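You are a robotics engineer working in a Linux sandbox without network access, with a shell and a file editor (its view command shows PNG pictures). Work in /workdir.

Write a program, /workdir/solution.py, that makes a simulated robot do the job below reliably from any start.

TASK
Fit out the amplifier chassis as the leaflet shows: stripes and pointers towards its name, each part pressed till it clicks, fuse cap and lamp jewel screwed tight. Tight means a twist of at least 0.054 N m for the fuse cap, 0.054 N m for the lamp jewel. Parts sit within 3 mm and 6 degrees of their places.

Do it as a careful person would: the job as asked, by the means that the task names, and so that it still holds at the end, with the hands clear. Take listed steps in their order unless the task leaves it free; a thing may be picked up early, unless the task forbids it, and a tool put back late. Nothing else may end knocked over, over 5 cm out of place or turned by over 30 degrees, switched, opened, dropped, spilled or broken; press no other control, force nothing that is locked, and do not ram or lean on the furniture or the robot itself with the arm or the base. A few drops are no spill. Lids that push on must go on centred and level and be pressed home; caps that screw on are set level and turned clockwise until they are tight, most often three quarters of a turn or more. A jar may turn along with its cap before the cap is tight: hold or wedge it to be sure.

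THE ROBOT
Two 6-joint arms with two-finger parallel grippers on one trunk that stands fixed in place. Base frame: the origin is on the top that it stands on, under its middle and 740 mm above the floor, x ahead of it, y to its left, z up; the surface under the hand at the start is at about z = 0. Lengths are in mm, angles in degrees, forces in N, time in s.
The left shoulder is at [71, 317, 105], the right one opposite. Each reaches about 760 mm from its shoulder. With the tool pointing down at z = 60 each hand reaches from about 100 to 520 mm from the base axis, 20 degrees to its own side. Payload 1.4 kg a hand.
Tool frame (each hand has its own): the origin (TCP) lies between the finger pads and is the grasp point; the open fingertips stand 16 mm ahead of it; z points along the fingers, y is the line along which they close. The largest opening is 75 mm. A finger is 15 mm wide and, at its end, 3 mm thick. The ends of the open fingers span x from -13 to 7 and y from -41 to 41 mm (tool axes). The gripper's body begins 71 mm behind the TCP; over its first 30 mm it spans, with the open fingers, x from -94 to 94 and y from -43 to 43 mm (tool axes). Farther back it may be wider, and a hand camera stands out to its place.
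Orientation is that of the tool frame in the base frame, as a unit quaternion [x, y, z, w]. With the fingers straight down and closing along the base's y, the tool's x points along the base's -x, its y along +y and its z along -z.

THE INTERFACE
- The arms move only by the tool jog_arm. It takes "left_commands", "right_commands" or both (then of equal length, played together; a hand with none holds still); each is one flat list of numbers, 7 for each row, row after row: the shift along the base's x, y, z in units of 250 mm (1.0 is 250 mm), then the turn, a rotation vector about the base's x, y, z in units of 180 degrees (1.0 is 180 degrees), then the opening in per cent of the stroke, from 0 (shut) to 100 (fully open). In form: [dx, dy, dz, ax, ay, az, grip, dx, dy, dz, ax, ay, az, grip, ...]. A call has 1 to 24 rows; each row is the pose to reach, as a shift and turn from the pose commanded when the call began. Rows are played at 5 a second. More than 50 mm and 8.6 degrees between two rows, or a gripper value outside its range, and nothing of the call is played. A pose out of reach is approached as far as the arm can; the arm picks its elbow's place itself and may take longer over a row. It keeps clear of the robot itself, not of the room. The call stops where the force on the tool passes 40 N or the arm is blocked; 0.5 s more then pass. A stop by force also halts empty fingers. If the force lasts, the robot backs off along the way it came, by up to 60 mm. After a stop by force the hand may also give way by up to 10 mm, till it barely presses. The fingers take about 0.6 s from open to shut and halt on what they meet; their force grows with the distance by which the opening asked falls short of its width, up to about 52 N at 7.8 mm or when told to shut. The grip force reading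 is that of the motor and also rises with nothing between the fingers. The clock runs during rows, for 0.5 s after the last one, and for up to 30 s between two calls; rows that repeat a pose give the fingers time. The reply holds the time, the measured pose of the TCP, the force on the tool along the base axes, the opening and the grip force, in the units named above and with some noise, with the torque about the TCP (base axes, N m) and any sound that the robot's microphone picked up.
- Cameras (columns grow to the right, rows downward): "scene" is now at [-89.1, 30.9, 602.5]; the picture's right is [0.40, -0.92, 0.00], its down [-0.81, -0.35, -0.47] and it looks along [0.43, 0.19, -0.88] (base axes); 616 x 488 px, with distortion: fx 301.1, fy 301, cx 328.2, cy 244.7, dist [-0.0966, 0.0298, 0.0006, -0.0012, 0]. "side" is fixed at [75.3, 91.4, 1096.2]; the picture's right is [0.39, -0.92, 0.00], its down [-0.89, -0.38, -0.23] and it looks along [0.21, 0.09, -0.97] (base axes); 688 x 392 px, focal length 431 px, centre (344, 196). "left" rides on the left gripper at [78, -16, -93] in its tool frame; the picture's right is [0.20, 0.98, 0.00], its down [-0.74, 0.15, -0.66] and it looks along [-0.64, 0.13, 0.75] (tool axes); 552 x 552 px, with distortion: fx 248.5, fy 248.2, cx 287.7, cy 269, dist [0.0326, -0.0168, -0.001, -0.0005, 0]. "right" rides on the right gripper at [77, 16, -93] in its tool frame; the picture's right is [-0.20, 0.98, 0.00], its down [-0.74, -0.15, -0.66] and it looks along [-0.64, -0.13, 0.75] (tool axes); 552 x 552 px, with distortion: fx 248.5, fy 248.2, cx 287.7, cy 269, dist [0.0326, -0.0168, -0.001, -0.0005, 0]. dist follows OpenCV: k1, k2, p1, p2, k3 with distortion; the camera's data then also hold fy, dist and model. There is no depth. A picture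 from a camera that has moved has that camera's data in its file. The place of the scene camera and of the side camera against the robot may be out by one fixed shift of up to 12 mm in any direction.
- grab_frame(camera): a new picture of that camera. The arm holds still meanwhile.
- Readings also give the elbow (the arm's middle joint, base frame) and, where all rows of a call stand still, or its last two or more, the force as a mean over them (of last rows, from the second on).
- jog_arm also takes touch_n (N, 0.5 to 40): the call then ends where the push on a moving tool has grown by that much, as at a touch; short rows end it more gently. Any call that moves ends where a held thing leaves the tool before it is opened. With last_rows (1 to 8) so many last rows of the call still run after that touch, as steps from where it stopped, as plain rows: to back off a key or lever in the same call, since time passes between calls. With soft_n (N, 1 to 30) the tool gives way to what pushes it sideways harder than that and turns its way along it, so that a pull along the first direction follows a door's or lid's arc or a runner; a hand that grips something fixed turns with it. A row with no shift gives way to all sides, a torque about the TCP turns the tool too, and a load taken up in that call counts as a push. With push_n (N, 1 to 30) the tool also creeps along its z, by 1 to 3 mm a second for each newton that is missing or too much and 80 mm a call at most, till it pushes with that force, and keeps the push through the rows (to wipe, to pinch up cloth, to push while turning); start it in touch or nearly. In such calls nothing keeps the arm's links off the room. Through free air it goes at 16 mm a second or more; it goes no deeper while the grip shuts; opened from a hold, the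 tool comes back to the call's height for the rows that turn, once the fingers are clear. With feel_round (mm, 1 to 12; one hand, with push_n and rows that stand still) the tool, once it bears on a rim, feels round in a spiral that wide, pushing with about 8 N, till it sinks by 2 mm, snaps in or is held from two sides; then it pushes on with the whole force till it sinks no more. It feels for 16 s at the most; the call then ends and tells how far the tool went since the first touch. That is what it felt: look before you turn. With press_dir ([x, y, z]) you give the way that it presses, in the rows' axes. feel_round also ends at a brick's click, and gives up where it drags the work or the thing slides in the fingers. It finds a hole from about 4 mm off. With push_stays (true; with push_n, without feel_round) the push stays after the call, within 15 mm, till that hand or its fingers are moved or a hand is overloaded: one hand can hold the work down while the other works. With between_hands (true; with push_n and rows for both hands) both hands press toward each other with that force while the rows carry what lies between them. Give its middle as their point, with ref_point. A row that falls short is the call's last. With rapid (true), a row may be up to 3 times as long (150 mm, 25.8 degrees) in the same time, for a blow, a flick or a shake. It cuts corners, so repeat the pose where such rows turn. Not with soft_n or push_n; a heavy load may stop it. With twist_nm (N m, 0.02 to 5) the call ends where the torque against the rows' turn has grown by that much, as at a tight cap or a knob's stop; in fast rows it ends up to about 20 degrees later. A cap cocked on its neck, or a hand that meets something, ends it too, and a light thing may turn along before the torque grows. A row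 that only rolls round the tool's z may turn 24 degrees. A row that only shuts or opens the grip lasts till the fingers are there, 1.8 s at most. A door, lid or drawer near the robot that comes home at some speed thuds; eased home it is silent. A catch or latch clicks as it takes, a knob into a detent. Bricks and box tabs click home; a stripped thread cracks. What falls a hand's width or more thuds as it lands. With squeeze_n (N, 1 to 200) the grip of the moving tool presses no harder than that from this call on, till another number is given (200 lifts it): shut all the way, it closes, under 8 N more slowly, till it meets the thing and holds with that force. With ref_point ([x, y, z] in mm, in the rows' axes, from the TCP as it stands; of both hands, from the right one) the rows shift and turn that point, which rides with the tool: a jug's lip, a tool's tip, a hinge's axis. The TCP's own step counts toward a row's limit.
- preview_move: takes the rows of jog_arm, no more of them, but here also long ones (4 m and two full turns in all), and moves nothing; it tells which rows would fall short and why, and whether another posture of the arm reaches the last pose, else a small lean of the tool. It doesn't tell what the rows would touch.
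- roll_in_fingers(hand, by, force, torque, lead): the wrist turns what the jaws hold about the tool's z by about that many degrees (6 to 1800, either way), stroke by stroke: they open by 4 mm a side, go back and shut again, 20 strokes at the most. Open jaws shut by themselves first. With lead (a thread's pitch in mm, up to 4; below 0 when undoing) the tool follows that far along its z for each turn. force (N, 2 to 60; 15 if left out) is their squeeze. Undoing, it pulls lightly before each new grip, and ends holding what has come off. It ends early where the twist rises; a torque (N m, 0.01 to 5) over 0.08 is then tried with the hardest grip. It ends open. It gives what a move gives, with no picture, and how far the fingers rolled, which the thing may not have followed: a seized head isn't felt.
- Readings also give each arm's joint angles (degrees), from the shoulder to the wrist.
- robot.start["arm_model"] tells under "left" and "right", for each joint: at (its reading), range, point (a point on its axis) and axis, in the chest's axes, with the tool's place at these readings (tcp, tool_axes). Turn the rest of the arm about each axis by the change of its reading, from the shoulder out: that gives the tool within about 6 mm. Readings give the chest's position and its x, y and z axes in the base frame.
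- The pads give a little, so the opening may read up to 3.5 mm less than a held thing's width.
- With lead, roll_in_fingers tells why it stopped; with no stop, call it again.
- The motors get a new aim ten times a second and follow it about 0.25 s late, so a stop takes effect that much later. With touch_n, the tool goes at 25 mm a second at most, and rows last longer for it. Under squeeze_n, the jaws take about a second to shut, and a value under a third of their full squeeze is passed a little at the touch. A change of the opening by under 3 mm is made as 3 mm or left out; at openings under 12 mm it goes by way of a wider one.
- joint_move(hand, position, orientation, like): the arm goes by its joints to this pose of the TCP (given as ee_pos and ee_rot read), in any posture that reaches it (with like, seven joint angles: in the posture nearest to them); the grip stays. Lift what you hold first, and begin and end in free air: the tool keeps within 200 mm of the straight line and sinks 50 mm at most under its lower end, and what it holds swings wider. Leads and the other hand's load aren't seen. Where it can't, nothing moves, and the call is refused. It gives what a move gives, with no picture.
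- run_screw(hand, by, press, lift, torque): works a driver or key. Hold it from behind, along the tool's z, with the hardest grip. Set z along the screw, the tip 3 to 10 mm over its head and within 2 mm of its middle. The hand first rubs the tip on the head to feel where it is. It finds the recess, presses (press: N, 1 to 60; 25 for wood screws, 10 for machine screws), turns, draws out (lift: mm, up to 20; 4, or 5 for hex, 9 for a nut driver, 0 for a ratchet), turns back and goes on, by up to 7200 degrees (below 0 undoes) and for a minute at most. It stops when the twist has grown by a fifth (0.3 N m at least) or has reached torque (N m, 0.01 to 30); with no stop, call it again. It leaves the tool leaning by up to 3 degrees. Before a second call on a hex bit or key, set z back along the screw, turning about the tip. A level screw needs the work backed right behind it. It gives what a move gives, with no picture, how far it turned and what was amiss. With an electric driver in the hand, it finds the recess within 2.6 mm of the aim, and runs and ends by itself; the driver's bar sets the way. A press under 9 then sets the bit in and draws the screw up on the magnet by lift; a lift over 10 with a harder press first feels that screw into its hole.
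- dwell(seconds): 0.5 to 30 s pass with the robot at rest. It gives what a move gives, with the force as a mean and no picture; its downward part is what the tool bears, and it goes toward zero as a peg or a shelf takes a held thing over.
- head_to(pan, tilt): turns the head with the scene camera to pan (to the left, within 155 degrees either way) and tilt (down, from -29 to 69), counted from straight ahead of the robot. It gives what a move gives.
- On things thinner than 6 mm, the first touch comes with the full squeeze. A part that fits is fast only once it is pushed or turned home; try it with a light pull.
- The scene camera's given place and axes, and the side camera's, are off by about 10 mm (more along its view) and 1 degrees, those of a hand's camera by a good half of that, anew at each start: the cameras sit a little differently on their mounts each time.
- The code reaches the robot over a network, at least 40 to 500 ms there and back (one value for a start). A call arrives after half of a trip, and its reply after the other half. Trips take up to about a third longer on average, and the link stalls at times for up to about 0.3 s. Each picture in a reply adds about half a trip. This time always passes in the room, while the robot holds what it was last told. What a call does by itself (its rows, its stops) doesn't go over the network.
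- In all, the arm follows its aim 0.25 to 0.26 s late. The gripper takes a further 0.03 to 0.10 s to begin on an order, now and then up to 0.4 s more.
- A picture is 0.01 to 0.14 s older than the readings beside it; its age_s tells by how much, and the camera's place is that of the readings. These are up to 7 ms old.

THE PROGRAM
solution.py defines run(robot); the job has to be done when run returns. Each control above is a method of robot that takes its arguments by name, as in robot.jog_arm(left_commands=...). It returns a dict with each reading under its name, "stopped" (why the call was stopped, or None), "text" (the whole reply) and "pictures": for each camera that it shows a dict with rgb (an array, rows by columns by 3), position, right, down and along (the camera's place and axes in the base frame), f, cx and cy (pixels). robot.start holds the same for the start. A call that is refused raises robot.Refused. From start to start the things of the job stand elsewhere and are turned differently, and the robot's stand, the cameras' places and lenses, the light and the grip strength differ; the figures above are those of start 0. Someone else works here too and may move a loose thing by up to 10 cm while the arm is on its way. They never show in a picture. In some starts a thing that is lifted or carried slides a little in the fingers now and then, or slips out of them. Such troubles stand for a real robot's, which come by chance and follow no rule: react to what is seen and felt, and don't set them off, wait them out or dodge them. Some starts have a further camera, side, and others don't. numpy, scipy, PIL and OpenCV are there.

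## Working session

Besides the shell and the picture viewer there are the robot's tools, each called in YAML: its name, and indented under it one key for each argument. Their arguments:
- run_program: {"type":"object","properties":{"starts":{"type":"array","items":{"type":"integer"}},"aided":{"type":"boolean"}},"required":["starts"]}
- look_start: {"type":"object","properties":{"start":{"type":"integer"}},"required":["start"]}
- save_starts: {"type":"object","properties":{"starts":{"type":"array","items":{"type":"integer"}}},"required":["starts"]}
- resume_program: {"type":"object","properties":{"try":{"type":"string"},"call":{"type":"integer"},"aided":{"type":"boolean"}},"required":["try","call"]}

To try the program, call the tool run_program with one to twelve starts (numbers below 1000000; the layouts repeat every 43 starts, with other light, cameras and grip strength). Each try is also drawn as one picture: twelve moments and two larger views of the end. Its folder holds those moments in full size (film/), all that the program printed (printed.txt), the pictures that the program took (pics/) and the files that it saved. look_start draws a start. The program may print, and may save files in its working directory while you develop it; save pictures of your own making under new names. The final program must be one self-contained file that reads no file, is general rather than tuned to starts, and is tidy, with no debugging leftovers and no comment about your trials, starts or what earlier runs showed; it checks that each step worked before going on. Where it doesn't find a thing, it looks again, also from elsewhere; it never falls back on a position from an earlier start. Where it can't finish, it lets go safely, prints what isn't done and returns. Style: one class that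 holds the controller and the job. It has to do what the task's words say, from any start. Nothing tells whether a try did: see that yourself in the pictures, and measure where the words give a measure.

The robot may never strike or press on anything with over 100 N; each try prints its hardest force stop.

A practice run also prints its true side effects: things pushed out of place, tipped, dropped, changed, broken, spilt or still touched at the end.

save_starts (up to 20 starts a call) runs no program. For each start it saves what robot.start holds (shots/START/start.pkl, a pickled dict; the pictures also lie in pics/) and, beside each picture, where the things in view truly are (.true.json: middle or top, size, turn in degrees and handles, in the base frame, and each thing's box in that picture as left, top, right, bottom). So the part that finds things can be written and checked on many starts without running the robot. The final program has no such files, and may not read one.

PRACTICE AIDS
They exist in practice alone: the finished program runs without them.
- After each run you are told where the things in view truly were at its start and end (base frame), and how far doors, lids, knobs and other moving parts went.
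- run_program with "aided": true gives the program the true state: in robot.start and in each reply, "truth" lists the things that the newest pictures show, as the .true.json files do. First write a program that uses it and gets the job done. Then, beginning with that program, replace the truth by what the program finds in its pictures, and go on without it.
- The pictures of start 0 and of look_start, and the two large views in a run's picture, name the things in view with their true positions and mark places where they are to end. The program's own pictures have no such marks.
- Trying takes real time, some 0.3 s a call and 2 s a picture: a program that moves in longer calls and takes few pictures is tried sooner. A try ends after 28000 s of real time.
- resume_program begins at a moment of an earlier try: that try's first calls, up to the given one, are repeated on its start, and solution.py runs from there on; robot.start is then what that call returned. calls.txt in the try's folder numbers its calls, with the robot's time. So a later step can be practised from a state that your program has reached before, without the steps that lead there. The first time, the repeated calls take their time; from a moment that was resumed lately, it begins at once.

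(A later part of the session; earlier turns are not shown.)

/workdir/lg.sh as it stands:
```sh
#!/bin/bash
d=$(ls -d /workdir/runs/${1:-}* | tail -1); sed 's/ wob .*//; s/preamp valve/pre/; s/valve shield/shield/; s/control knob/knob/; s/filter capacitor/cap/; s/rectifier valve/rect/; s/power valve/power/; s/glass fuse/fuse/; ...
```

```bash
cd /workdir && sed -n 88,160p src/c_math.py; ./lg.sh 028 | grep -v " gap" | tail -70 | cut -c1-170
```

```text
    return [np.atleast_3d(cv2.Sobel(smooth, -1, 1 - k, k, scale=1 / 8)) for k in (0, 1)]


def tints(rgb):
    """How well each pixel shows each of the TINTS; its colour is given in units of the trays' grey."""
    red, green, blue = cv2.split(np.log(cv2.GaussianBlur(rgb, (0, 0), 1.0) + 0.03))
    ramp = lambda value, none, full: np.clip((value - none) / (full - none), 0, 1)
    reddish, bluish = ramp(red - green, 0.35, 0.6), ramp(blue - red, 0.25, 0.5)
    plain = (1 - reddish) * (1 - bluish)
    cream = ramp(green - blue, 0.04, 0.1) * ramp(red - green, 0.16, 0.11) * ramp(green, -0.6, -0.35)
    yellow = ramp(green - blue, 0.4, 0.7) * ramp(red - green, 0.4, 0.25)
    dark, smoky = ramp(green, -0.4, -0.85) * plain, ramp(green, -0.08, -0.35) * plain
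    return np.array([dark, smoky, bluish, reddish, cream, yellow])


def in_sight(view, points):
    return sample(view.free, project(view, points)) > 0.99


def pixel_slopes(view, frame, points):
    """How the pixels of points move (n x 2 x 6) as their frame takes a small step."""
    nudged = frame @ to_pose(np.eye(6) * 0.01)
    return np.moveaxis(project(view, carry(nudged, points)) - project(view, carry(frame, points)), 0, -1) / 0.01


def level_grid(centre, half_x, half_y, pitch):
    """Level grid of points, laid out as seen from the front: rows run towards -x, columns towards -y."""
    x, y = (np.arange(round(h / pitch), -round(h / pitch) - 1, -1) * pitch for h in (half_x, half_y))
    return np.stack(np.broadcast_arrays(x[:, None], y[None, :], 0.0), -1) + centre


def peak_offset(before, at, after):
    """Where a parabola through three values peaks, in steps from the middle one."""
    return np.clip((after - before) / np.maximum(2 * (2 * at - before - after), 1e-9), -0.5, 0.5)


def search(score, spread, rounds=5, samples=1500):
    """Cross-entropy search round zero for the step with the highest score."""
    rng = np.random.default_rng(0)
    steps = rng.normal(size=(samples, len(spread))) * spread
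    steps[0] = 0
    for _ in range(rounds):
        elite = steps[np.argsort(-score(steps))[:samples // 40]]
        steps = elite[rng.integers(len(elite), size=samples) * rng.integers(2, size=samples)]
        steps = steps + rng.normal(size=(samples, len(elite))) @ (elite - elite.mean(0)) * 0.7 / np.sqrt(len(elite))
        steps[:len(elite)] = elite
    return steps[np.argmax(score(steps))]


def mark_picture(name, width, height):
    """What a name or a socket of the chassis looks like from above, and the mask of what counts."""
    fine = MARK_PITCH / 8
    grid = level_grid(0, height / 2 + 1.5, width / 2 + 1, MARK_PITCH)
    rows, columns = grid.shape[:2]
    canvas = np.zeros((rows * 8, columns * 8), np.float32)
    mask = np.ones((rows, columns), np.float32)
    if name in PIN_RINGS:
        radius, hole, angles = PIN_RINGS[name]
        for angle in np.radians(angles):
            spot = np.array(canvas.shape[::-1]) / 2 - 0.5 - radius / fine * np.array([np.sin(angle), np.cos(angle)])
            cv2.circle(canvas, np.round(spot * 16).astype(int), round(hole / fine * 16), -1, -1, shift=4)
        mask *= np.abs(np.linalg.norm(grid, axis=-1) - radius - 0.5) < 2.8
    else:
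        sheet = Image.new("L", (700, 140))
        ImageDraw.Draw(sheet).text((20, 10), name, 255, ImageFont.load_default(90), stroke_width=4)
        size = (2 * round(width / fine / 2), 2 * round(height / fine / 2))
        top, left = (canvas.shape[0] - size[1]) // 2, (canvas.shape[1] - size[0]) // 2
        canvas[top:top + size[1], left:left + size[0]] = np.array(sheet.crop(sheet.getbbox()).resize(size)) / 255
    return cv2.GaussianBlur(cv2.resize(canvas, (columns, rows), interpolation=cv2.INTER_AREA), (0, 0), 1.0), mask


def edge_candidates(view, pixels, normals, signs, reach):
    """The four clearest edges along each normal: their offsets (px) and weights.
 863 1956s plan fuse cap [-76.6 -311.3 -43.5] left cost 5.7 tilt 0 az -170 h 19 yaw 40 final 0.1s
 863 1956s PICK left fuse cap at [-76.6 -311.3 -43.5] yaw 0.2 tilt 0.7 | err [0.2 -1.4 1] T 0 tilt 0 foot -45
 868 1968s m True 0.78 0.49 fuse cap at [-77.7 -310.4 -45] yaw 0.2 | err [-0.7 -0.4 -0.5] T 0 tilt 0 foot -45 marks 0
 872 1977s m True 0.66 0.51 fuse cap at [-78.6 -311.1 -44.9] yaw 0.2 | err [-1.6 -1.1 -0.4] T 0 tilt 0 foot -45 marks 0
 874 1981s opening 21.4
 874 1981s PUT [-4 -83 12] yaw 40
 877 1988s held fuse cap at [-5.1 -84 32.8] yaw 40 tilt 0.4 | err [-1.1 -1.1 -0.7] T 48 tilt 1 foot 34 sup 0.40 0.39 apart 1.5 marks 3
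 880 1994s held fuse cap at [-4.5 -83.7 24.9] yaw 40 tilt 0.2 | err [-0.5 -1.7 -0.6] T 48 tilt 0 foot 26 sup 0.36 0.34 apart 1.4 marks 3
 882 1999s lower [0.5 -0.7 1.4] F [0.7 -0.5 1.9]
 887 2005s m True 0.52 0.43 fuse cap at [-3.9 -82.8 15] yaw 40 | err [0.1 0.2 0.5] T 46 tilt 0 foot 15 marks 4
 887 2005s === seat 13 fuse cap cpu 19
 887 2005s stroke [] z [-3.8 -83.8 65.1] open 34
 891 2014s m True 0.45 0.38 fuse cap at [-4 -82.8 15] yaw 40 | err [0 0.2 0.5] T 46 tilt 0 foot 15 marks 6
 900 2031s stroke [-1 -2 0 5] z [-2.7 -82.3 35] open 21.1
 909 2050s stroke [0 2 5 3] z [-2.7 -82.3 34.6] open 20.8
 919 2073s stroke [1 4 0 -3] z [-1.4 -81.5 33.9] open 21.1
 928 2092s stroke [3 1 5 4] z [-2.1 -81.9 34.3] open 21.4
 937 2111s stroke [3 0 6 5] z [-1.6 -81.6 34] open 21.4
 946 2130s stroke [3 4 2 3] z [-2.6 -82.2 34] open 21.1
 955 2148s stroke [1 0 -1 3] z [-2.5 -82.2 32.2] open 20.8
 964 2167s stroke [1 2 1 2] z [-2.7 -82.2 32] open 21.1
 973 2186s stroke [-2 0 1 11] z [-2.5 -82.4 32.5] open 21.4
 982 2205s stroke [11 24 8 17] z [-3.7 -83.2 30.7] open 21.4
 984 2209s === seat 14 knob cpu 19
 984 2209s plan knob [0.1 -231.1 -44.1] left cost 6.1 tilt 10 az -150 h 21 yaw 0 final 0.1s
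 984 2209s plan knob [0.3 -311.1 -43.9] left cost 7.1 tilt 10 az -160 h 21 yaw 0 final 0.1s
 984 2209s plan knob [0.5 -391.1 -43.8] right cost 17.6 tilt 0 az -10 h 21 yaw 0 via [-160 -210 -50] 0.3s
 984 2209s PICK left knob at [0.1 -231.1 -44.1] yaw -6.3 tilt 0.2 | err [0.1 -1.2 0.9] T -5 tilt 0 foot -45
 989 2224s settle [0.8 -0.7 0.7] [-0.4 -0.2 -1.2] [-0.6 -0.3 -0.2] q [61.1 32.7 79.8 63.7 98.2 -94.3]
 990 2224s m True 0.82 0.62 knob at [-0.8 -230.3 -45] yaw -5.8 | err [-0.8 -0.3 0] T -5 tilt 0 foot -45 known marks 0
 993 2230s m True 0.78 0.68 knob at [-0.1 -230.3 -45] yaw -5.3 | err [-0.1 -0.3 0] T -5 tilt 0 foot -45 known marks 0
 996 2235s m True 0.78 0.67 knob at [-0.3 -230.2 -45] yaw -4.8 | err [-0.3 -0.2 0] T -5 tilt 0 foot -45 known marks 0
 998 2239s opening 19.8
 998 2239s PUT [-70 -32 2] yaw 0
1002 2249s held knob at [-71.1 -32.2 27] yaw 0 tilt 0.2 | err [-0.1 -0.3 0] T -1 tilt 0 foot 27 sup 0.50 0.48 apart 0.2 marks 4
1005 2254s held knob at [-71.1 -33 19.1] yaw 0 tilt 0.2 | err [-0.2 0 0.1] T -1 tilt 0 foot 19 sup 0.50 0.49 apart 0.2 marks 4
1007 2260s lower [1 0.5 2.7] F [0.4 0.3 0.5]
1010 2266s ! heard: snap
1011 2269s press True [0.6 -0.1 -1.7]
1015 2273s m True 0.72 0.60 knob at [-69.9 -31.9 2] yaw -0.9 | err [0.1 0.1 2] T -1 tilt 0 foot 0 known marks 4
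1015 2273s === seat 15 knob cpu 22
1015 2273s plan knob [0.3 -311.1 -43.9] right cost 6.5 tilt 10 az -50 h 21 yaw 0 final 0.1s
1015 2273s plan knob [0.5 -391.1 -43.8] right cost 17.6 tilt 0 az -10 h 21 yaw 0 via [-160 -210 -50] 0.3s
1015 2273s PICK right knob at [0.3 -311.1 -43.9] yaw -5.8 tilt 0.3 | err [0.3 -1.1 1.1] T -6 tilt 0 foot -45
1021 2292s m True 0.82 0.61 knob at [0.1 -310.7 -45] yaw -5.5 | err [0.1 -0.7 0] T -6 tilt 0 foot -45 known marks 0
1024 2298s m True 0.78 0.60 knob at [0.2 -310.8 -45] yaw -4.9 | err [0.2 -0.8 0] T -6 tilt 0 foot -45 known marks 0
1026 2302s opening 19.5
1026 2302s PUT [-70 -78 2] yaw 0
1029 2310s held knob at [-70.4 -78.1 25.9] yaw 0.2 tilt 0.5 | err [0.6 0 1.9] T 0 tilt 1 foot 24 sup 0.45 0.46 apart 1 marks 4
1033 2322s settle [0.4 0.3 -2.7] [-0.2 -0.6 2.2] [-0.2 -0.9 0] q [55.5 37.3 64.5 71.7 77.7 108.9]
1034 2322s held knob at [-69.6 -79.2 18.9] yaw 0 tilt 0.2 | err [0.4 -0.2 0.9] T 0 tilt 0 foot 17 sup 0.48 0.48 apart 0.9 marks 4
1036 2328s lower [-0.3 0.7 4.6] F [1 0.3 0.8]
1039 2334s ! heard: snap
1040 2337s press True [-0.2 0.8 -0.4]
1044 2342s m True 0.82 0.55 knob at [-70.1 -77.9 2] yaw 118.5 | err [-0.1 0.1 2] T 0 tilt 0 foot 0 marks 4
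1044 2342s === seat 16 knob cpu 24
1044 2342s plan knob [0.7 -390.9 -43.8] right cost 5.8 tilt 0 az -10 h 21 yaw 0 final 0.1s
1044 2342s PICK right knob at [0.7 -390.9 -43.8] yaw -1.5 tilt 0.6 | err [0.8 -0.9 1.2] T -1 tilt 0 foot -45
1049 2357s settle [-0.4 0.3 0.8] [0.3 0.8 0.3] [-0.4 -0.1 0.3] q [16.8 13.7 104.9 58.6 87.8 31.2]
1050 2357s m True 0.63 0.61 knob at [0.7 -390.6 -45] yaw -1.5 | err [0.7 -0.6 0] T -1 tilt 0 foot -45 known marks 0
1053 2363s m True 0.55 0.55 knob at [1.3 -390.1 -45] yaw -1.3 | err [1.3 -0.1 0] T -1 tilt 0 foot -45 known marks 0
1055 2367s opening 19.5
1055 2367s PUT [-70 -124 2] yaw 0
1059 2377s held knob at [-71 -123.9 26.2] yaw -0.1 | err [1.1 0.1 0.2] T 0 tilt 0 foot 26 sup 0.40 0.45 apart 0.7 marks 5
1063 2386s held knob at [-70.4 -124 19.3] yaw 0.1 | err [0.6 0 0.3] T 0 tilt 0 foot 19 sup 0.42 0.47 apart 0.7 marks 5
1065 2392s lower [0.1 0.4 1.7] F [0.8 0.5 1.4]
1068 2398s ! heard: snap
1069 2401s press True [-0.1 0.2 -1.2]
1073 2405s m True 0.82 0.63 knob at [-70.3 -123.9 2] yaw -0.2 | err [-0.3 0.1 2] T 0 tilt 0 foot 0 known marks 5
1073 2405s done 17 cpu 25
```

```bash
cd /workdir && for r in 026 027 028; do ./lg.sh $r | grep -E "=== seat| gap|press|heard|blocked|SETBACK" | awk '{ $2=""; print }' | cut -c1-90; done | head -150
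```

```text
43  === seat 0 cap cpu 19
48  SETBACK a cap stands otherwise than it seemed
48  === seat 0 cap cpu 21
68  gap [1.1 0 8.8] F [0.9 -1 1.3]
69  gap [0 -0.1 3.4] F [-1 -0.7 8.6]
70  gap [-0.9 0.6 1.1] F [-0.3 0.1 13.7]
71  ! heard: snap
72  gap [0.8 0.6 -0.2] F [-1 -0.2 -1.6]
72  press True [0.8 0.6 -0.2]
76  === seat 1 cap cpu 24
81  SETBACK a cap stands otherwise than it seemed
81  === seat 1 cap cpu 25
105  gap [0.8 -0.2 8.2] F [-1.8 0.4 0.4]
106  gap [-0.3 0.4 2.7] F [0.2 -0.2 9.2]
107  gap [-1.6 0.2 0.9] F [0.6 0.5 14]
108  ! heard: snap
109  gap [0.3 0.3 -0.6] F [0.2 0.2 -0.5]
109  press True [0.3 0.3 -0.6]
113  === seat 2 power cpu 28
132  gap [1.2 -0.4 7.9] F [-0.5 0.9 2]
133  gap [0.5 0 3.2] F [0.1 -1.3 9.2]
134  gap [-1.1 0.2 1.4] F [0.6 -1.2 14.3]
135  gap [-3.3 0.2 -0.9] F [-1 -0.3 19.1]
136  ! heard: snap
137  gap [0.3 0 -1.2] F [-0.1 -1 -1.2]
137  press True [0.3 0 -1.2]
141  === seat 3 power cpu 31
158  gap [2.4 -0.3 8.3] F [-0.5 -0.3 3.3]
159  gap [0.8 -0.4 3.4] F [0.9 0.2 9.7]
160  gap [-0.1 -0.1 1.5] F [-0.2 -0.7 14.7]
161  gap [-2 -0.1 -0.4] F [0.6 -0.4 19.5]
162  ! heard: snap
163  gap [0.6 -0.2 -0.9] F [-0.1 -0.4 -2.5]
163  press True [0.6 -0.2 -0.9]
167  === seat 4 rect cpu 33
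190  gap [1.9 0.8 9.7] F [-0.2 -0.2 3.8]
191  gap [0.7 0.7 4.5] F [0.4 -0.4 9.6]
192  gap [-0.3 0.3 2.7] F [-0.2 -0.5 15]
193  gap [-2.5 1.5 0.5] F [0.7 0.7 19.8]
194  ! heard: snap
195  gap [-0.3 0.9 -0.1] F [0.4 -1.4 -0.5]
195  press True [-0.3 0.9 -0.1]
199  === seat 5 pre cpu 36
205  SETBACK a pre stands otherwise than it seemed
205  === seat 5 pre cpu 37
210  SETBACK a pre stands otherwise than it seemed
210  === seat 5 pre cpu 38
224  SETBACK a pre sits too badly in the fingers
239  === seat 5 pre cpu 42
260  gap [1.3 -0.8 5.9] F [0.7 -0.5 4.3]
261  gap [0.5 -1.5 4.2] F [0 0.5 10.3]
262  gap [0.5 -2 3.6] F [0.1 -0.8 15.6]
263  gap [0.4 -1.9 2.9] F [0 -2 21.3]
264  gap [-1.2 -0.7 -0.9] F [0 -0.5 23]
266  gap [1.3 -0.4 5] F [-0.4 -0.2 5.2]
266  press False [1.3 -0.4 5]
272  gap [1 -0.8 5.5] F [-0.5 -0.4 3.1]
273  gap [0.3 -1.7 4] F [-1.3 1 10.2]
274  gap [0.2 -2.4 3.3] F [-0.4 -0.5 16.5]
275  gap [0.1 -2.1 2.5] F [0.1 -0.5 21.5]
276  gap [-1.8 -1.3 -0.9] F [0.1 -0.8 25.6]
278  gap [0.9 -0.7 4.6] F [-0.6 -0.2 3.6]
278  press False [0.9 -0.7 4.6]
284  gap [-0.2 -0.9 5.8] F [1.1 -0.2 3.5]
285  gap [-0.8 -1.4 4.1] F [0.5 -2.2 11.3]
286  gap [-1.1 -2.2 3.1] F [0.6 -0.5 16.1]
287  gap [-1.1 -1.9 2.5] F [0.1 -1.6 22]
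288  gap [-2.8 -1 -0.5] F [0 -0.5 23.3]
290  gap [-0.1 -0.2 4.5] F [-2.9 -1.6 3.1]
290  press False [-0.1 -0.2 4.5]
296  gap [0.4 0.3 6.3] F [0.9 -0.7 3.8]
297  gap [-0.3 -0.7 5.1] F [0.1 0.1 10.2]
298  gap [-0.5 -0.9 4.6] F [0.7 -0.5 19]
299  gap [-0.7 -0.8 4.1] F [1 -0.4 22.4]
300  gap [-2.7 0.1 0.3] F [-0.1 -0.9 26.1]
302  gap [0.5 0.3 6] F [-0.9 0 4.5]
302  press False [0.5 0.3 6]
309  gap [1.1 -1.7 5.5] F [0.6 -1.5 3.2]
310  gap [0.3 -2.9 3.6] F [0.8 -1.3 11.1]
311  gap [0.5 -2.5 3] F [-1 -2.1 16.5]
312  gap [0.1 -3.1 2.4] F [-0.5 -0.5 21.2]
313  gap [-2.1 -2.3 -0.8] F [0.4 0.2 23.9]
315  gap [1.1 -1.8 4.6] F [-1.1 -1 3.7]
315  press False [1.1 -1.8 4.6]
321  gap [1.4 -0.4 5.9] F [0.3 -0.5 2.6]
322  gap [0.9 -1 3.5] F [0.1 -0.4 10.4]
323  gap [0.7 -1.2 3.1] F [0.1 0 16.9]
324  gap [0.5 -1.5 2.5] F [0.3 -1 20.9]
325  gap [-1 -0.4 -0.8] F [-1 -0.3 23.4]
327  gap [1.3 0.2 4.5] F [-0.5 -0.9 3]
327  press False [1.3 0.2 4.5]
333  gap [-1.1 -2.4 5.3] F [-0.4 -0.5 4.1]
334  gap [-1.4 -3.2 3.3] F [-1 0 9.8]
335  gap [-1.5 -3.2 2.8] F [-1.5 -0.7 15.9]
336  gap [-1.7 -3.4 2.2] F [-0.8 -1.6 20.5]
337  gap [-3.7 -2.7 -1] F [-0.1 -1.9 23.6]
339  gap [-0.7 -2 4.2] F [-0.5 -1.2 2.1]
339  press False [-0.7 -2 4.2]
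347  gap [1.5 -0.3 6] F [-0.8 -0.2 3.1]
348  gap [1.2 -1.2 5.2] F [0.5 1 11.9]
349  gap [1 -1.2 4.6] F [-0.9 -1.3 16.8]
350  gap [0.5 -1.7 3.7] F [0.5 -0.5 23.2]
351  gap [-1.2 -0.4 0.4] F [-0.1 -0.8 24.7]
353  gap [1.7 -0.7 5.9] F [-0.2 -0.3 4.3]
353  press False [1.7 -0.7 5.9]
359  gap [0.8 -0.6 6.3] F [1.2 -0.6 4]
360  gap [0.2 -1.2 5.1] F [-0.7 -0.3 10.5]
361  gap [-0.2 -1.7 4.5] F [-0.5 0 17.4]
362  gap [-0.2 -1.7 3.6] F [-0.3 -0.5 22.6]
363  gap [-2.2 -0.9 0.5] F [0.5 -1.9 26.3]
365  gap [1 -0.1 5.7] F [-1.7 -0.3 4.8]
365  press False [1 -0.1 5.7]
371  gap [1.5 0 6.2] F [-1.9 -0.6 1.5]
372  gap [0.8 -1.2 5] F [-0.7 0.2 11.3]
373  gap [0.5 -1.4 4.5] F [-0.9 -0.5 16.2]
374  gap [0.3 -1.6 4] F [-1.1 -0.4 21.1]
375  gap [-1.4 0 0.4] F [-1.2 -0.9 25]
377  gap [1.4 0.5 5.7] F [-1.6 -0.2 3]
377  press False [1.4 0.5 5.7]
378  SETBACK a pre does not go into its place
394  === seat 5 pre cpu 49
399  SETBACK a pre is not where it was
399  === seat 5 pre cpu 50
421  SETBACK a pre stands otherwise than it seemed
421  === seat 5 pre cpu 55
428  SETBACK a pre is not where it was
199  === seat 5 pre cpu 0
240  gap [1.6 -1.8 5.5] F [-0.3 -0.4 5]
241  gap [0.9 -1.4 4.7] F [0.8 -0.3 12.1]
242  gap [-0.3 -1.8 3.8] F [0.2 0.3 16.6]
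243  gap [-2.4 -1.3 1.7] F [-1.2 0.8 20.4]
244  gap [-4.7 -0.3 -0.5] F [1.1 -0.6 25.2]
246  gap [1.8 -1.6 5.3] F [-0.3 0.9 2.9]
246  press False [1.8 -1.6 5.3]
253  gap [1.1 -1.2 5.4] F [0.7 0.3 3.9]
254  gap [0.2 -0.9 4.6] F [0.4 -0.7 11.7]
255  gap [-0.5 -0.4 3.6] F [-0.6 0.1 16.6]
256  gap [-2.3 -0.2 1.4] F [-1.2 -1.1 21.3]
257  gap [-5 0.6 -0.7] F [1 0 24.7]
259  gap [1.4 -0.6 5.4] F [-0.4 0.2 4.5]
259  press False [1.4 -0.6 5.4]
266  gap [1.3 -0.5 5.4] F [0.7 -1 2.6]
267  gap [0.4 -1.4 4.7] F [-0.2 0.6 11.5]
268  gap [-0.4 -1.1 3.9] F [1.4 0.7 15.9]
269  gap [-2.6 -0.3 1.2] F [1 0.1 21.1]
270  gap [-5.1 0.3 -0.6] F [1.3 -1.6 25.4]
272  gap [1.5 -0.8 5.5] F [-0.6 0.4 4.2]
272  press False [1.5 -0.8 5.5]
279  gap [2.5 -1.3 5.4] F [-0.2 0.1 1.5]
280  gap [1.2 -1.4 4.6] F [0.4 -0.1 11.5]
```

```bash
cd /workdir && for r in 027 028; do ./lg.sh $r | grep -E "=== seat| gap|press True|heard|blocked" | awk '{ $2=""; print }' | cut -c1-90 | grep -B5 -A0 "heard" | grep -E "gap|heard|seat" | tail -60; done
```

```text
308  gap [-6 0.4 -0.9] F [-0.4 -1.1 24.7]
310  gap [0.9 -0.3 5.2] F [-1.1 0 3.2]
317  gap [2.9 -0.5 5.3] F [-0.5 -0.8 2.7]
318  gap [1.9 -1 3.3] F [0.4 -0.3 9.9]
319  gap [0.5 -0.6 0.5] F [1 -0.7 12.8]
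320  ! heard: snap
433  gap [-3.5 0.3 -0.8] F [0.7 0.5 25.2]
435  gap [1.4 -1.3 4.4] F [0.6 -0.2 2.4]
442  gap [2.6 0.5 4.4] F [0.3 0.4 2]
443  gap [1.6 0.7 2.1] F [0.6 0.9 8.5]
444  gap [1.1 1.1 0] F [1.3 0.8 13.5]
445  ! heard: snap
450  === seat 7 pre cpu 12
467  gap [1.5 0.8 6.2] F [1 1 4.3]
468  gap [1.3 1.8 4.2] F [0.9 0.3 10.5]
469  gap [1.2 2.2 1.7] F [0.5 0.8 15.6]
470  ! heard: snap
475  === seat 8 shield cpu 13
501  gap [0.4 0.3 1.2] F [0.2 0.1 3]
502  gap [-0.5 1.3 0.5] F [-1 0 8.5]
503  gap [-1.4 0.9 -0.4] F [0.1 0.8 15.3]
504  gap [-4 1.1 -2.5] F [0.3 -0.1 17.6]
505  ! heard: snap
531  === seat 9 shield cpu 17
558  gap [0.7 -0.1 1.9] F [0.8 -0.1 1.8]
559  gap [-0.6 0.7 0.6] F [0.5 -0.3 7]
560  gap [-2.7 1.5 -0.6] F [0 0.4 12]
561  gap [-4.3 2.3 -3] F [1.6 -1.8 17.8]
562  ! heard: snap
604  === seat 10 shield cpu 22
627  gap [1.1 0 1.2] F [1 -0.3 1.4]
628  gap [0 0.6 0.3] F [0 -0.6 8.5]
629  gap [-1.2 0.7 -0.3] F [0.2 -0.3 12.9]
630  gap [-3.6 0.8 -2.7] F [0.5 -0.1 17.3]
631  ! heard: snap
528  === seat 9 shield cpu 2
555  gap [0.7 0.3 1.9] F [0.2 0.8 1.7]
556  gap [-0.2 1.3 0.7] F [-1.8 -0.4 7.7]
557  gap [-1.9 2.7 -0.1] F [1.1 0.4 13.6]
558  gap [-4.2 2.1 -2.3] F [0.3 0.6 16.3]
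559  ! heard: snap
691  === seat 10 shield cpu 11
710  gap [0.2 0.4 0.5] F [0.2 0.3 2.5]
711  gap [-0.4 1.1 -0.2] F [-0.5 -0.7 8]
712  gap [-1.6 1.4 -1] F [0.1 -0.8 13.3]
713  gap [-3.6 2 -2.7] F [1.9 -1 18.4]
714  ! heard: snap
887  === seat 13 fuse cap cpu 19
984  === seat 14 knob cpu 19
1007  gap [1 0.5 2.7] F [0.4 0.3 0.5]
1008  gap [-1.5 -0.5 -2] F [0.3 -0.5 6.6]
1009  gap [-2.6 -0.7 -2.6] F [1.1 0.3 11.4]
1010  ! heard: snap
1015  === seat 15 knob cpu 22
1036  gap [-0.3 0.7 4.6] F [1 0.3 0.8]
1037  gap [-0.4 -1.1 -1.3] F [0.4 1.6 8.6]
1038  gap [-1.2 -2.5 -3] F [-1.1 0.4 12.2]
1039  ! heard: snap
1044  === seat 16 knob cpu 24
1065  gap [0.1 0.4 1.7] F [0.8 0.5 1.4]
1066  gap [0.2 -0.8 -1.7] F [0.8 1.5 7.8]
1067  gap [0.1 -0.9 -2.6] F [1 1.4 14]
1068  ! heard: snap
```

```bash
cd /workdir && cat fake.py; ls -t t*.py | head -5; cat t29.py | head -40; grep -l "plan_move" *.py; ./lg.sh 027 | grep -n -B12 "blocked" | cut -c1-160 | head -40
```

```text
"""kinematic stand-in for the robot, for dry runs"""
import pickle,sys,numpy as np,dev
from scipy.spatial.transform import Rotation as Rot
class Fake:
    class Refused(Exception): pass
    def __init__(s,n):
        s.start=pickle.load(open(f'/workdir/shots/{n}/start.pkl','rb'));s.r=dict(s.start);s.rows=0
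        s.P={h:dev.fk(h,np.delete(s.r[h+'_joint angles'],2)) for h in dev.SG}
    def jog_arm(s,**k):
        for h in dev.SG:
            if h+'_commands' in k:
                c=np.reshape(k[h+'_commands'],(-1,7));s.rows+=len(c);p,R=s.P[h];d=np.diff(np.vstack([np.zeros(7),c]),axis=0)
                assert len(c)<=24 and np.linalg.norm(d[:,:3],axis=1).max()<.2
                RR=Rot.from_rotvec(np.vstack([np.zeros(3),c[:,3:6]])*np.pi);assert np.degrees((RR[1:]*RR[:-1].inv()).magnitude()).max()<8.6
                for row in c:
                    q=dev.ik(h,p+row[:3]*250,Rot.from_rotvec(row[3:6]*np.pi).as_matrix()@R);assert (q>dev.LO).all() and (q<dev.HI).all(),q
                s.P[h]=dev.fk(h,q);s.r[h+'_joint angles']=np.insert(q,2,0);s.r[h+'_ee_pos']=s.P[h][0];s.r[h+'_opening']=c[-1,6]*.75
        return dict(s.r)
    def dwell(s,seconds): return dict(s.r)
    def grab_frame(s,camera):
        p=dict(s.start['pictures'][camera])
        if camera in dev.SG:
            t,R=s.P[camera];a,B=dev.HE[camera];p['position']=t+R@a;p['right'],p['down'],p['along']=(R@B).T
        return {'pictures':{camera:p}}
if __name__=='__main__':
    import solution,os;os.chdir('/tmp');f=Fake(int(sys.argv[1]));solution.run(f);print(f.rows)
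t29.py
t28.py
t27.py
t26.py
t25.py
from vis import *
A,V=load(15);D=pickle.load(open('runs/015_start0/views.pkl','rb'));P=D['plays']
for i,p in enumerate(P):
    if 'reach' in p['text']:
        for j in (i-1,i):
            T=A.links('left',P[j]['aim'])[-1];X=carry(T,gripper_points(26));d=np.linalg.norm(X[:,:2]-A.base['left'][:2],axis=1)
            print(P[j]['aim'],d.min(),X[d.argmin()],A.base['left'])
        print(p['text'][-600:])
for r in (15,16,12,10):
    D=pickle.load(open(f'runs/{r:03d}_start0/views.pkl','rb'))
    for p in D.get('plays',[]):
        if p['st']: print(r,p['st'])
core.py
devjob.py
```

```bash
cd /workdir && grep -i -n "block" runs/02[678]*/log.txt runs/02[678]*/calls.txt runs/02[678]*/printed.txt | head; ./lg.sh 027 | sed -n '/^475 /,/^640 /p' | grep -E "plan|PICK|SETB|press|SLID" | cut -c1-170
```

```text
runs/028_start0/log.txt:65: 618  1386s SETBACK the right arm was stopped: stopped in row 7 (right hand): the arm was blocked; the commanded pose is now the measured one
runs/028_start0/printed.txt:3:the right arm was stopped: stopped in row 7 (right hand): the arm was blocked; the commanded pose is now the measured one
```

```bash
cd /workdir && ./lg.sh 028 | sed -n '1,75p' | cut -c1-170
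```

```text
 510 1101s === seat 9 shield cpu 0
 510 1101s plan shield [76.8 -310.8 -44.4] left cost 5.2 tilt 30 az -50 h 51 yaw 350 final 0.2s
 510 1101s plan shield [78.2 -390.8 -45.1] left cost 6.8 tilt 40 az -50 h 51 yaw 90 final 0.2s
 510 1101s PICK left shield at [76.8 -310.8 -44.4] yaw 0 tilt 0.4
 515 1118s settle [0.8 -0.1 -0.5] [0.8 1 -0.5] [0.6 0 0.7] q [49.1 36.4 63.3 47.3 87.7 0.5]
 516 1118s m True 0.65 0.37 shield at [76.5 -310.8 -45.1] yaw 0 | err [-0.6 -0.8 -0.1] T -1 tilt 0 foot -45 marks 0
 521 1132s settle [-1.8 0.1 0.7] [0.7 -0.1 1] [-1.3 -0.1 -3.3] [-1.4 -0.2 -3.3] q [49.6 43.1 63.3 40.5 88 0.7]
 521 1132s SETBACK the left hand is caught on something
 522 1133s === seat 9 shield cpu 1
 522 1133s plan shield [76.5 -310.8 -45.1] left cost 5.1 tilt 30 az -50 h 51 yaw 350 final 0.2s
 522 1133s plan shield [78.1 -390.8 -45.1] left cost 6.8 tilt 40 az -50 h 51 yaw 90 final 0.2s
 522 1133s PICK left shield at [76.5 -310.8 -45.1] yaw 0 | err [-0.6 -0.8 -0.1] T -1 tilt 0 foot -45
 528 1150s settle [-0.1 -0.9 -0.5] [-0.4 1.2 -1.9] [-0.2 -0.8 3.8] [-1.2 -0.1 -1.1] q [49.6 35.8 64.9 46.1 88.1 0.5]
 528 1150s SETBACK the left hand is caught on something
 528 1150s === seat 9 shield cpu 2
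 528 1150s plan shield [76.5 -310.8 -45.1] left cost 5.1 tilt 30 az -50 h 51 yaw 350 final 0.2s
 528 1150s plan shield [78.1 -390.8 -45.1] left cost 6.8 tilt 40 az -50 h 51 yaw 90 final 0.2s
 528 1150s PICK left shield at [76.5 -310.8 -45.1] yaw 0 | err [-0.6 -0.8 -0.1] T -1 tilt 0 foot -45
 533 1164s settle [-1.4 -0.2 -1.1] [-1 0.5 -2.1] [2.1 0.3 0.7] q [49.3 35.9 64.5 46.1 88.3 0.8]
 534 1164s m True 0.66 0.38 shield at [76.6 -310.7 -45.2] yaw 0 | err [-0.4 -0.7 -0.2] T -1 tilt 0 foot -45 marks 0
 538 1173s m True 0.49 0.39 shield at [76.7 -309.9 -45.1] yaw 0 | err [-0.3 0 -0.1] T -1 tilt 0 foot -45 marks 0
 542 1185s settle [-0.3 -0.2 2.5] [-0.4 0.2 -2.6] [0.2 0.1 -0.5] q [49.3 43 62.8 40.9 87.8 0.8]
 543 1185s m True 0.45 0.37 shield at [76.5 -310.1 -45] yaw 0 | err [-0.5 -0.1 0] T -1 tilt 0 foot -45 marks 0
 545 1189s opening 27.1
 545 1189s PUT [-70 70 -1.5] yaw 350
 549 1202s held shield at [-70.7 69.2 72.9] yaw -10 tilt 0.3 | err [0.4 0.3 0.9] T -11 tilt 1 foot 71 sup 0.28 0.32 apart 2.5 marks 7
 552 1207s held shield at [-71.3 68.7 64.7] yaw -10.3 tilt 0.3 | err [-0.1 -0.2 0.7] T -11 tilt 1 foot 63 sup 0.25 0.30 apart 2.5 marks 7
 555 1219s lower [0.7 0.3 1.9] F [0.2 0.8 1.7]
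 555 1219s gap [0.7 0.3 1.9] F [0.2 0.8 1.7]
 556 1221s gap [-0.2 1.3 0.7] F [-1.8 -0.4 7.7]
 557 1223s gap [-1.9 2.7 -0.1] F [1.1 0.4 13.6]
 558 1225s gap [-4.2 2.1 -2.3] F [0.3 0.6 16.3]
 559 1227s ! heard: snap
 560 1230s gap [0.3 0.8 0.8] F [1.2 1.6 0.7]
 560 1230s press True [0.3 0.8 0.8]
 564 1235s m True 0.26 0.40 shield at [-69.9 69.9 -1.6] yaw -10 | err [0.1 -0.1 0.4] T -11 tilt 0 foot -2 marks 7
 564 1235s === seat 10 shield cpu 4
 564 1235s plan shield [78.1 -390.8 -45.1] right cost 5.8 tilt 40 az -10 h 37 yaw 80 final 0.2s
 564 1235s PICK right shield at [78.1 -390.8 -45.1] yaw 0 tilt 0.2 | err [1.2 -0.8 -0.1] T -5 tilt 0 foot -45
 570 1254s m True 0.76 0.40 shield at [75.8 -389.9 -45] yaw 0.1 | err [-1.2 0.1 0] T -5 tilt 0 foot -45 marks 0
 574 1266s settle [0.4 -1.1 0.2] [-1 0.1 -1.1] [0.5 0.4 1.1] q [23.1 0.1 129.1 11.7 108.5 29.2]
 575 1266s m True 0.47 0.34 shield at [79 -390.2 -44.8] yaw 0.1 | err [2 -0.1 0.2] T -5 tilt 0 foot -45 marks 0
 578 1272s m True 0.07 0.38 shield at [77.8 -389.9 -44.3] yaw 0.1 | err [0.8 0.2 0.7] T -5 tilt 0 foot -45 marks 0
 580 1276s opening 26.7
 580 1276s PUT [-70 18 -1.5] yaw 80
 584 1291s settle [1.7 0.3 0.8] [-0.7 -0.7 -1.1] [0 0.3 0.7] q [68.4 38.2 50.5 46.2 87 2.1]
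 585 1291s held shield at [-72.4 19.1 74.7] yaw 79.7 tilt 0.5 | err [-0.4 -2.1 1.7] T 74 tilt 0 foot 73 sup 0.29 0.33 apart 2.4 marks 5
 589 1304s settle [0.2 0.5 3] [0.4 0 -1.9] [-0.6 0.5 -0.2] q [68.4 38.2 52.7 44.5 87.2 1.7]
 590 1304s held shield at [-70.6 18.6 64.5] yaw 79.8 tilt 0.2 | err [-0.7 -2.4 1.5] T 74 tilt 0 foot 63 sup 0.28 0.29 apart 3.7 marks 6
 593 1316s lower [0.2 -1.2 1.7] F [0.2 -0.5 2.7]
 593 1316s gap [0.2 -1.2 1.7] F [0.2 -0.5 2.7]
 594 1318s gap [-0.4 -2.2 -1.1] F [-1.2 -1 7.3]
 595 1320s gap [-3.3 -4.2 -4.1] F [-0.9 -2.4 12.6]
 596 1324s gap [0.1 -0.9 1.8] F [0.8 1 1.3]
 596 1324s press False [0.1 -0.9 1.8]
 601 1339s settle [-0.1 -0.2 -4.6] [-0.1 0.3 3.2] [-0.5 -1.1 -2] q [68.2 38 53.3 44.4 86.8 1.9]
 602 1339s held shield at [-72.2 17.6 62.8] yaw 79.9 tilt 0.3 | err [-1 -2.3 0.8] T 74 tilt 0 foot 61 sup 0.30 0.29 apart 0.6 marks 6
 605 1351s lower [-0.6 -1.8 8.9] F [-1.5 -2.5 2.5]
 610 1366s settle [0.5 0.8 3.4] [-0.1 0.1 -1.9] [-0.2 0.1 0.4] q [68.2 39 51 45.4 86.8 1.5]
 611 1366s held shield at [-69.6 20 65.4] yaw 80.1 | err [-0.7 -2 1.4] T 73 tilt 1 foot 64 sup 0.24 0.27 apart 3.3 marks 5
 614 1378s lower [0.3 0.9 1.8] F [-1.1 -0.4 1]
 614 1378s gap [0.3 0.9 1.8] F [-1.1 -0.4 1]
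 615 1380s gap [-0.7 -1 -1.6] F [-1.2 -2 7.4]
 616 1382s gap [-2.6 -3.1 -4.1] F [-1.4 -1.4 12.6]
 618 1386s SETBACK the right arm was stopped: stopped in row 7 (right hand): the arm was blocked; the commanded pose is now the md one
 619 1389s PUT [-170 -200 -50] yaw 100
 623 1404s settle [-3.5 -5.4 -10.5] [-0.2 -0.2 -1.2] [0.8 -0.1 0.7] q [66 -12.2 138.5 11.5 72.8 -15.7]
 624 1404s held shield at [-169.8 -199.5 -37.2] yaw 100 | err [1.2 -1.5 -0.2] T 93 tilt 0 foot -38 sup 0.33 0.38 apart 2.1 marks 0
 627 1409s held shield at [-170.6 -198.9 -45.6] yaw 100.1 tilt 0.2 | err [0.2 -0.9 -0.6] T 93 tilt 0 foot -46 sup 0.34 0.34 apart 2 marks 0
 629 1413s lower [0.4 1 0] F [1 0.2 0.2]
 634 1419s m True 0.43 0.41 shield at [-173.3 -200.9 -50.5] yaw 100 | err [-3.3 -2.9 -0.5] T 93 tilt 0 foot -50 marks 0
 634 1419s === seat 10 shield cpu 8
 634 1419s plan shield [-173.3 -200.9 -50.5] left cost 4.6 tilt 20 az -190 h 37 yaw 130 final 0.2s
 634 1419s PICK left shield at [-173.3 -200.9 -50.5] yaw 100 | err [-3.3 -2.9 -0.5] T 93 tilt 0 foot -50
 642 1442s m True 0.70 0.38 shield at [-170.1 -197.8 -49.9] yaw 100 | err [-0.1 0.2 0.1] T 93 tilt 0 foot -50 marks 0
```

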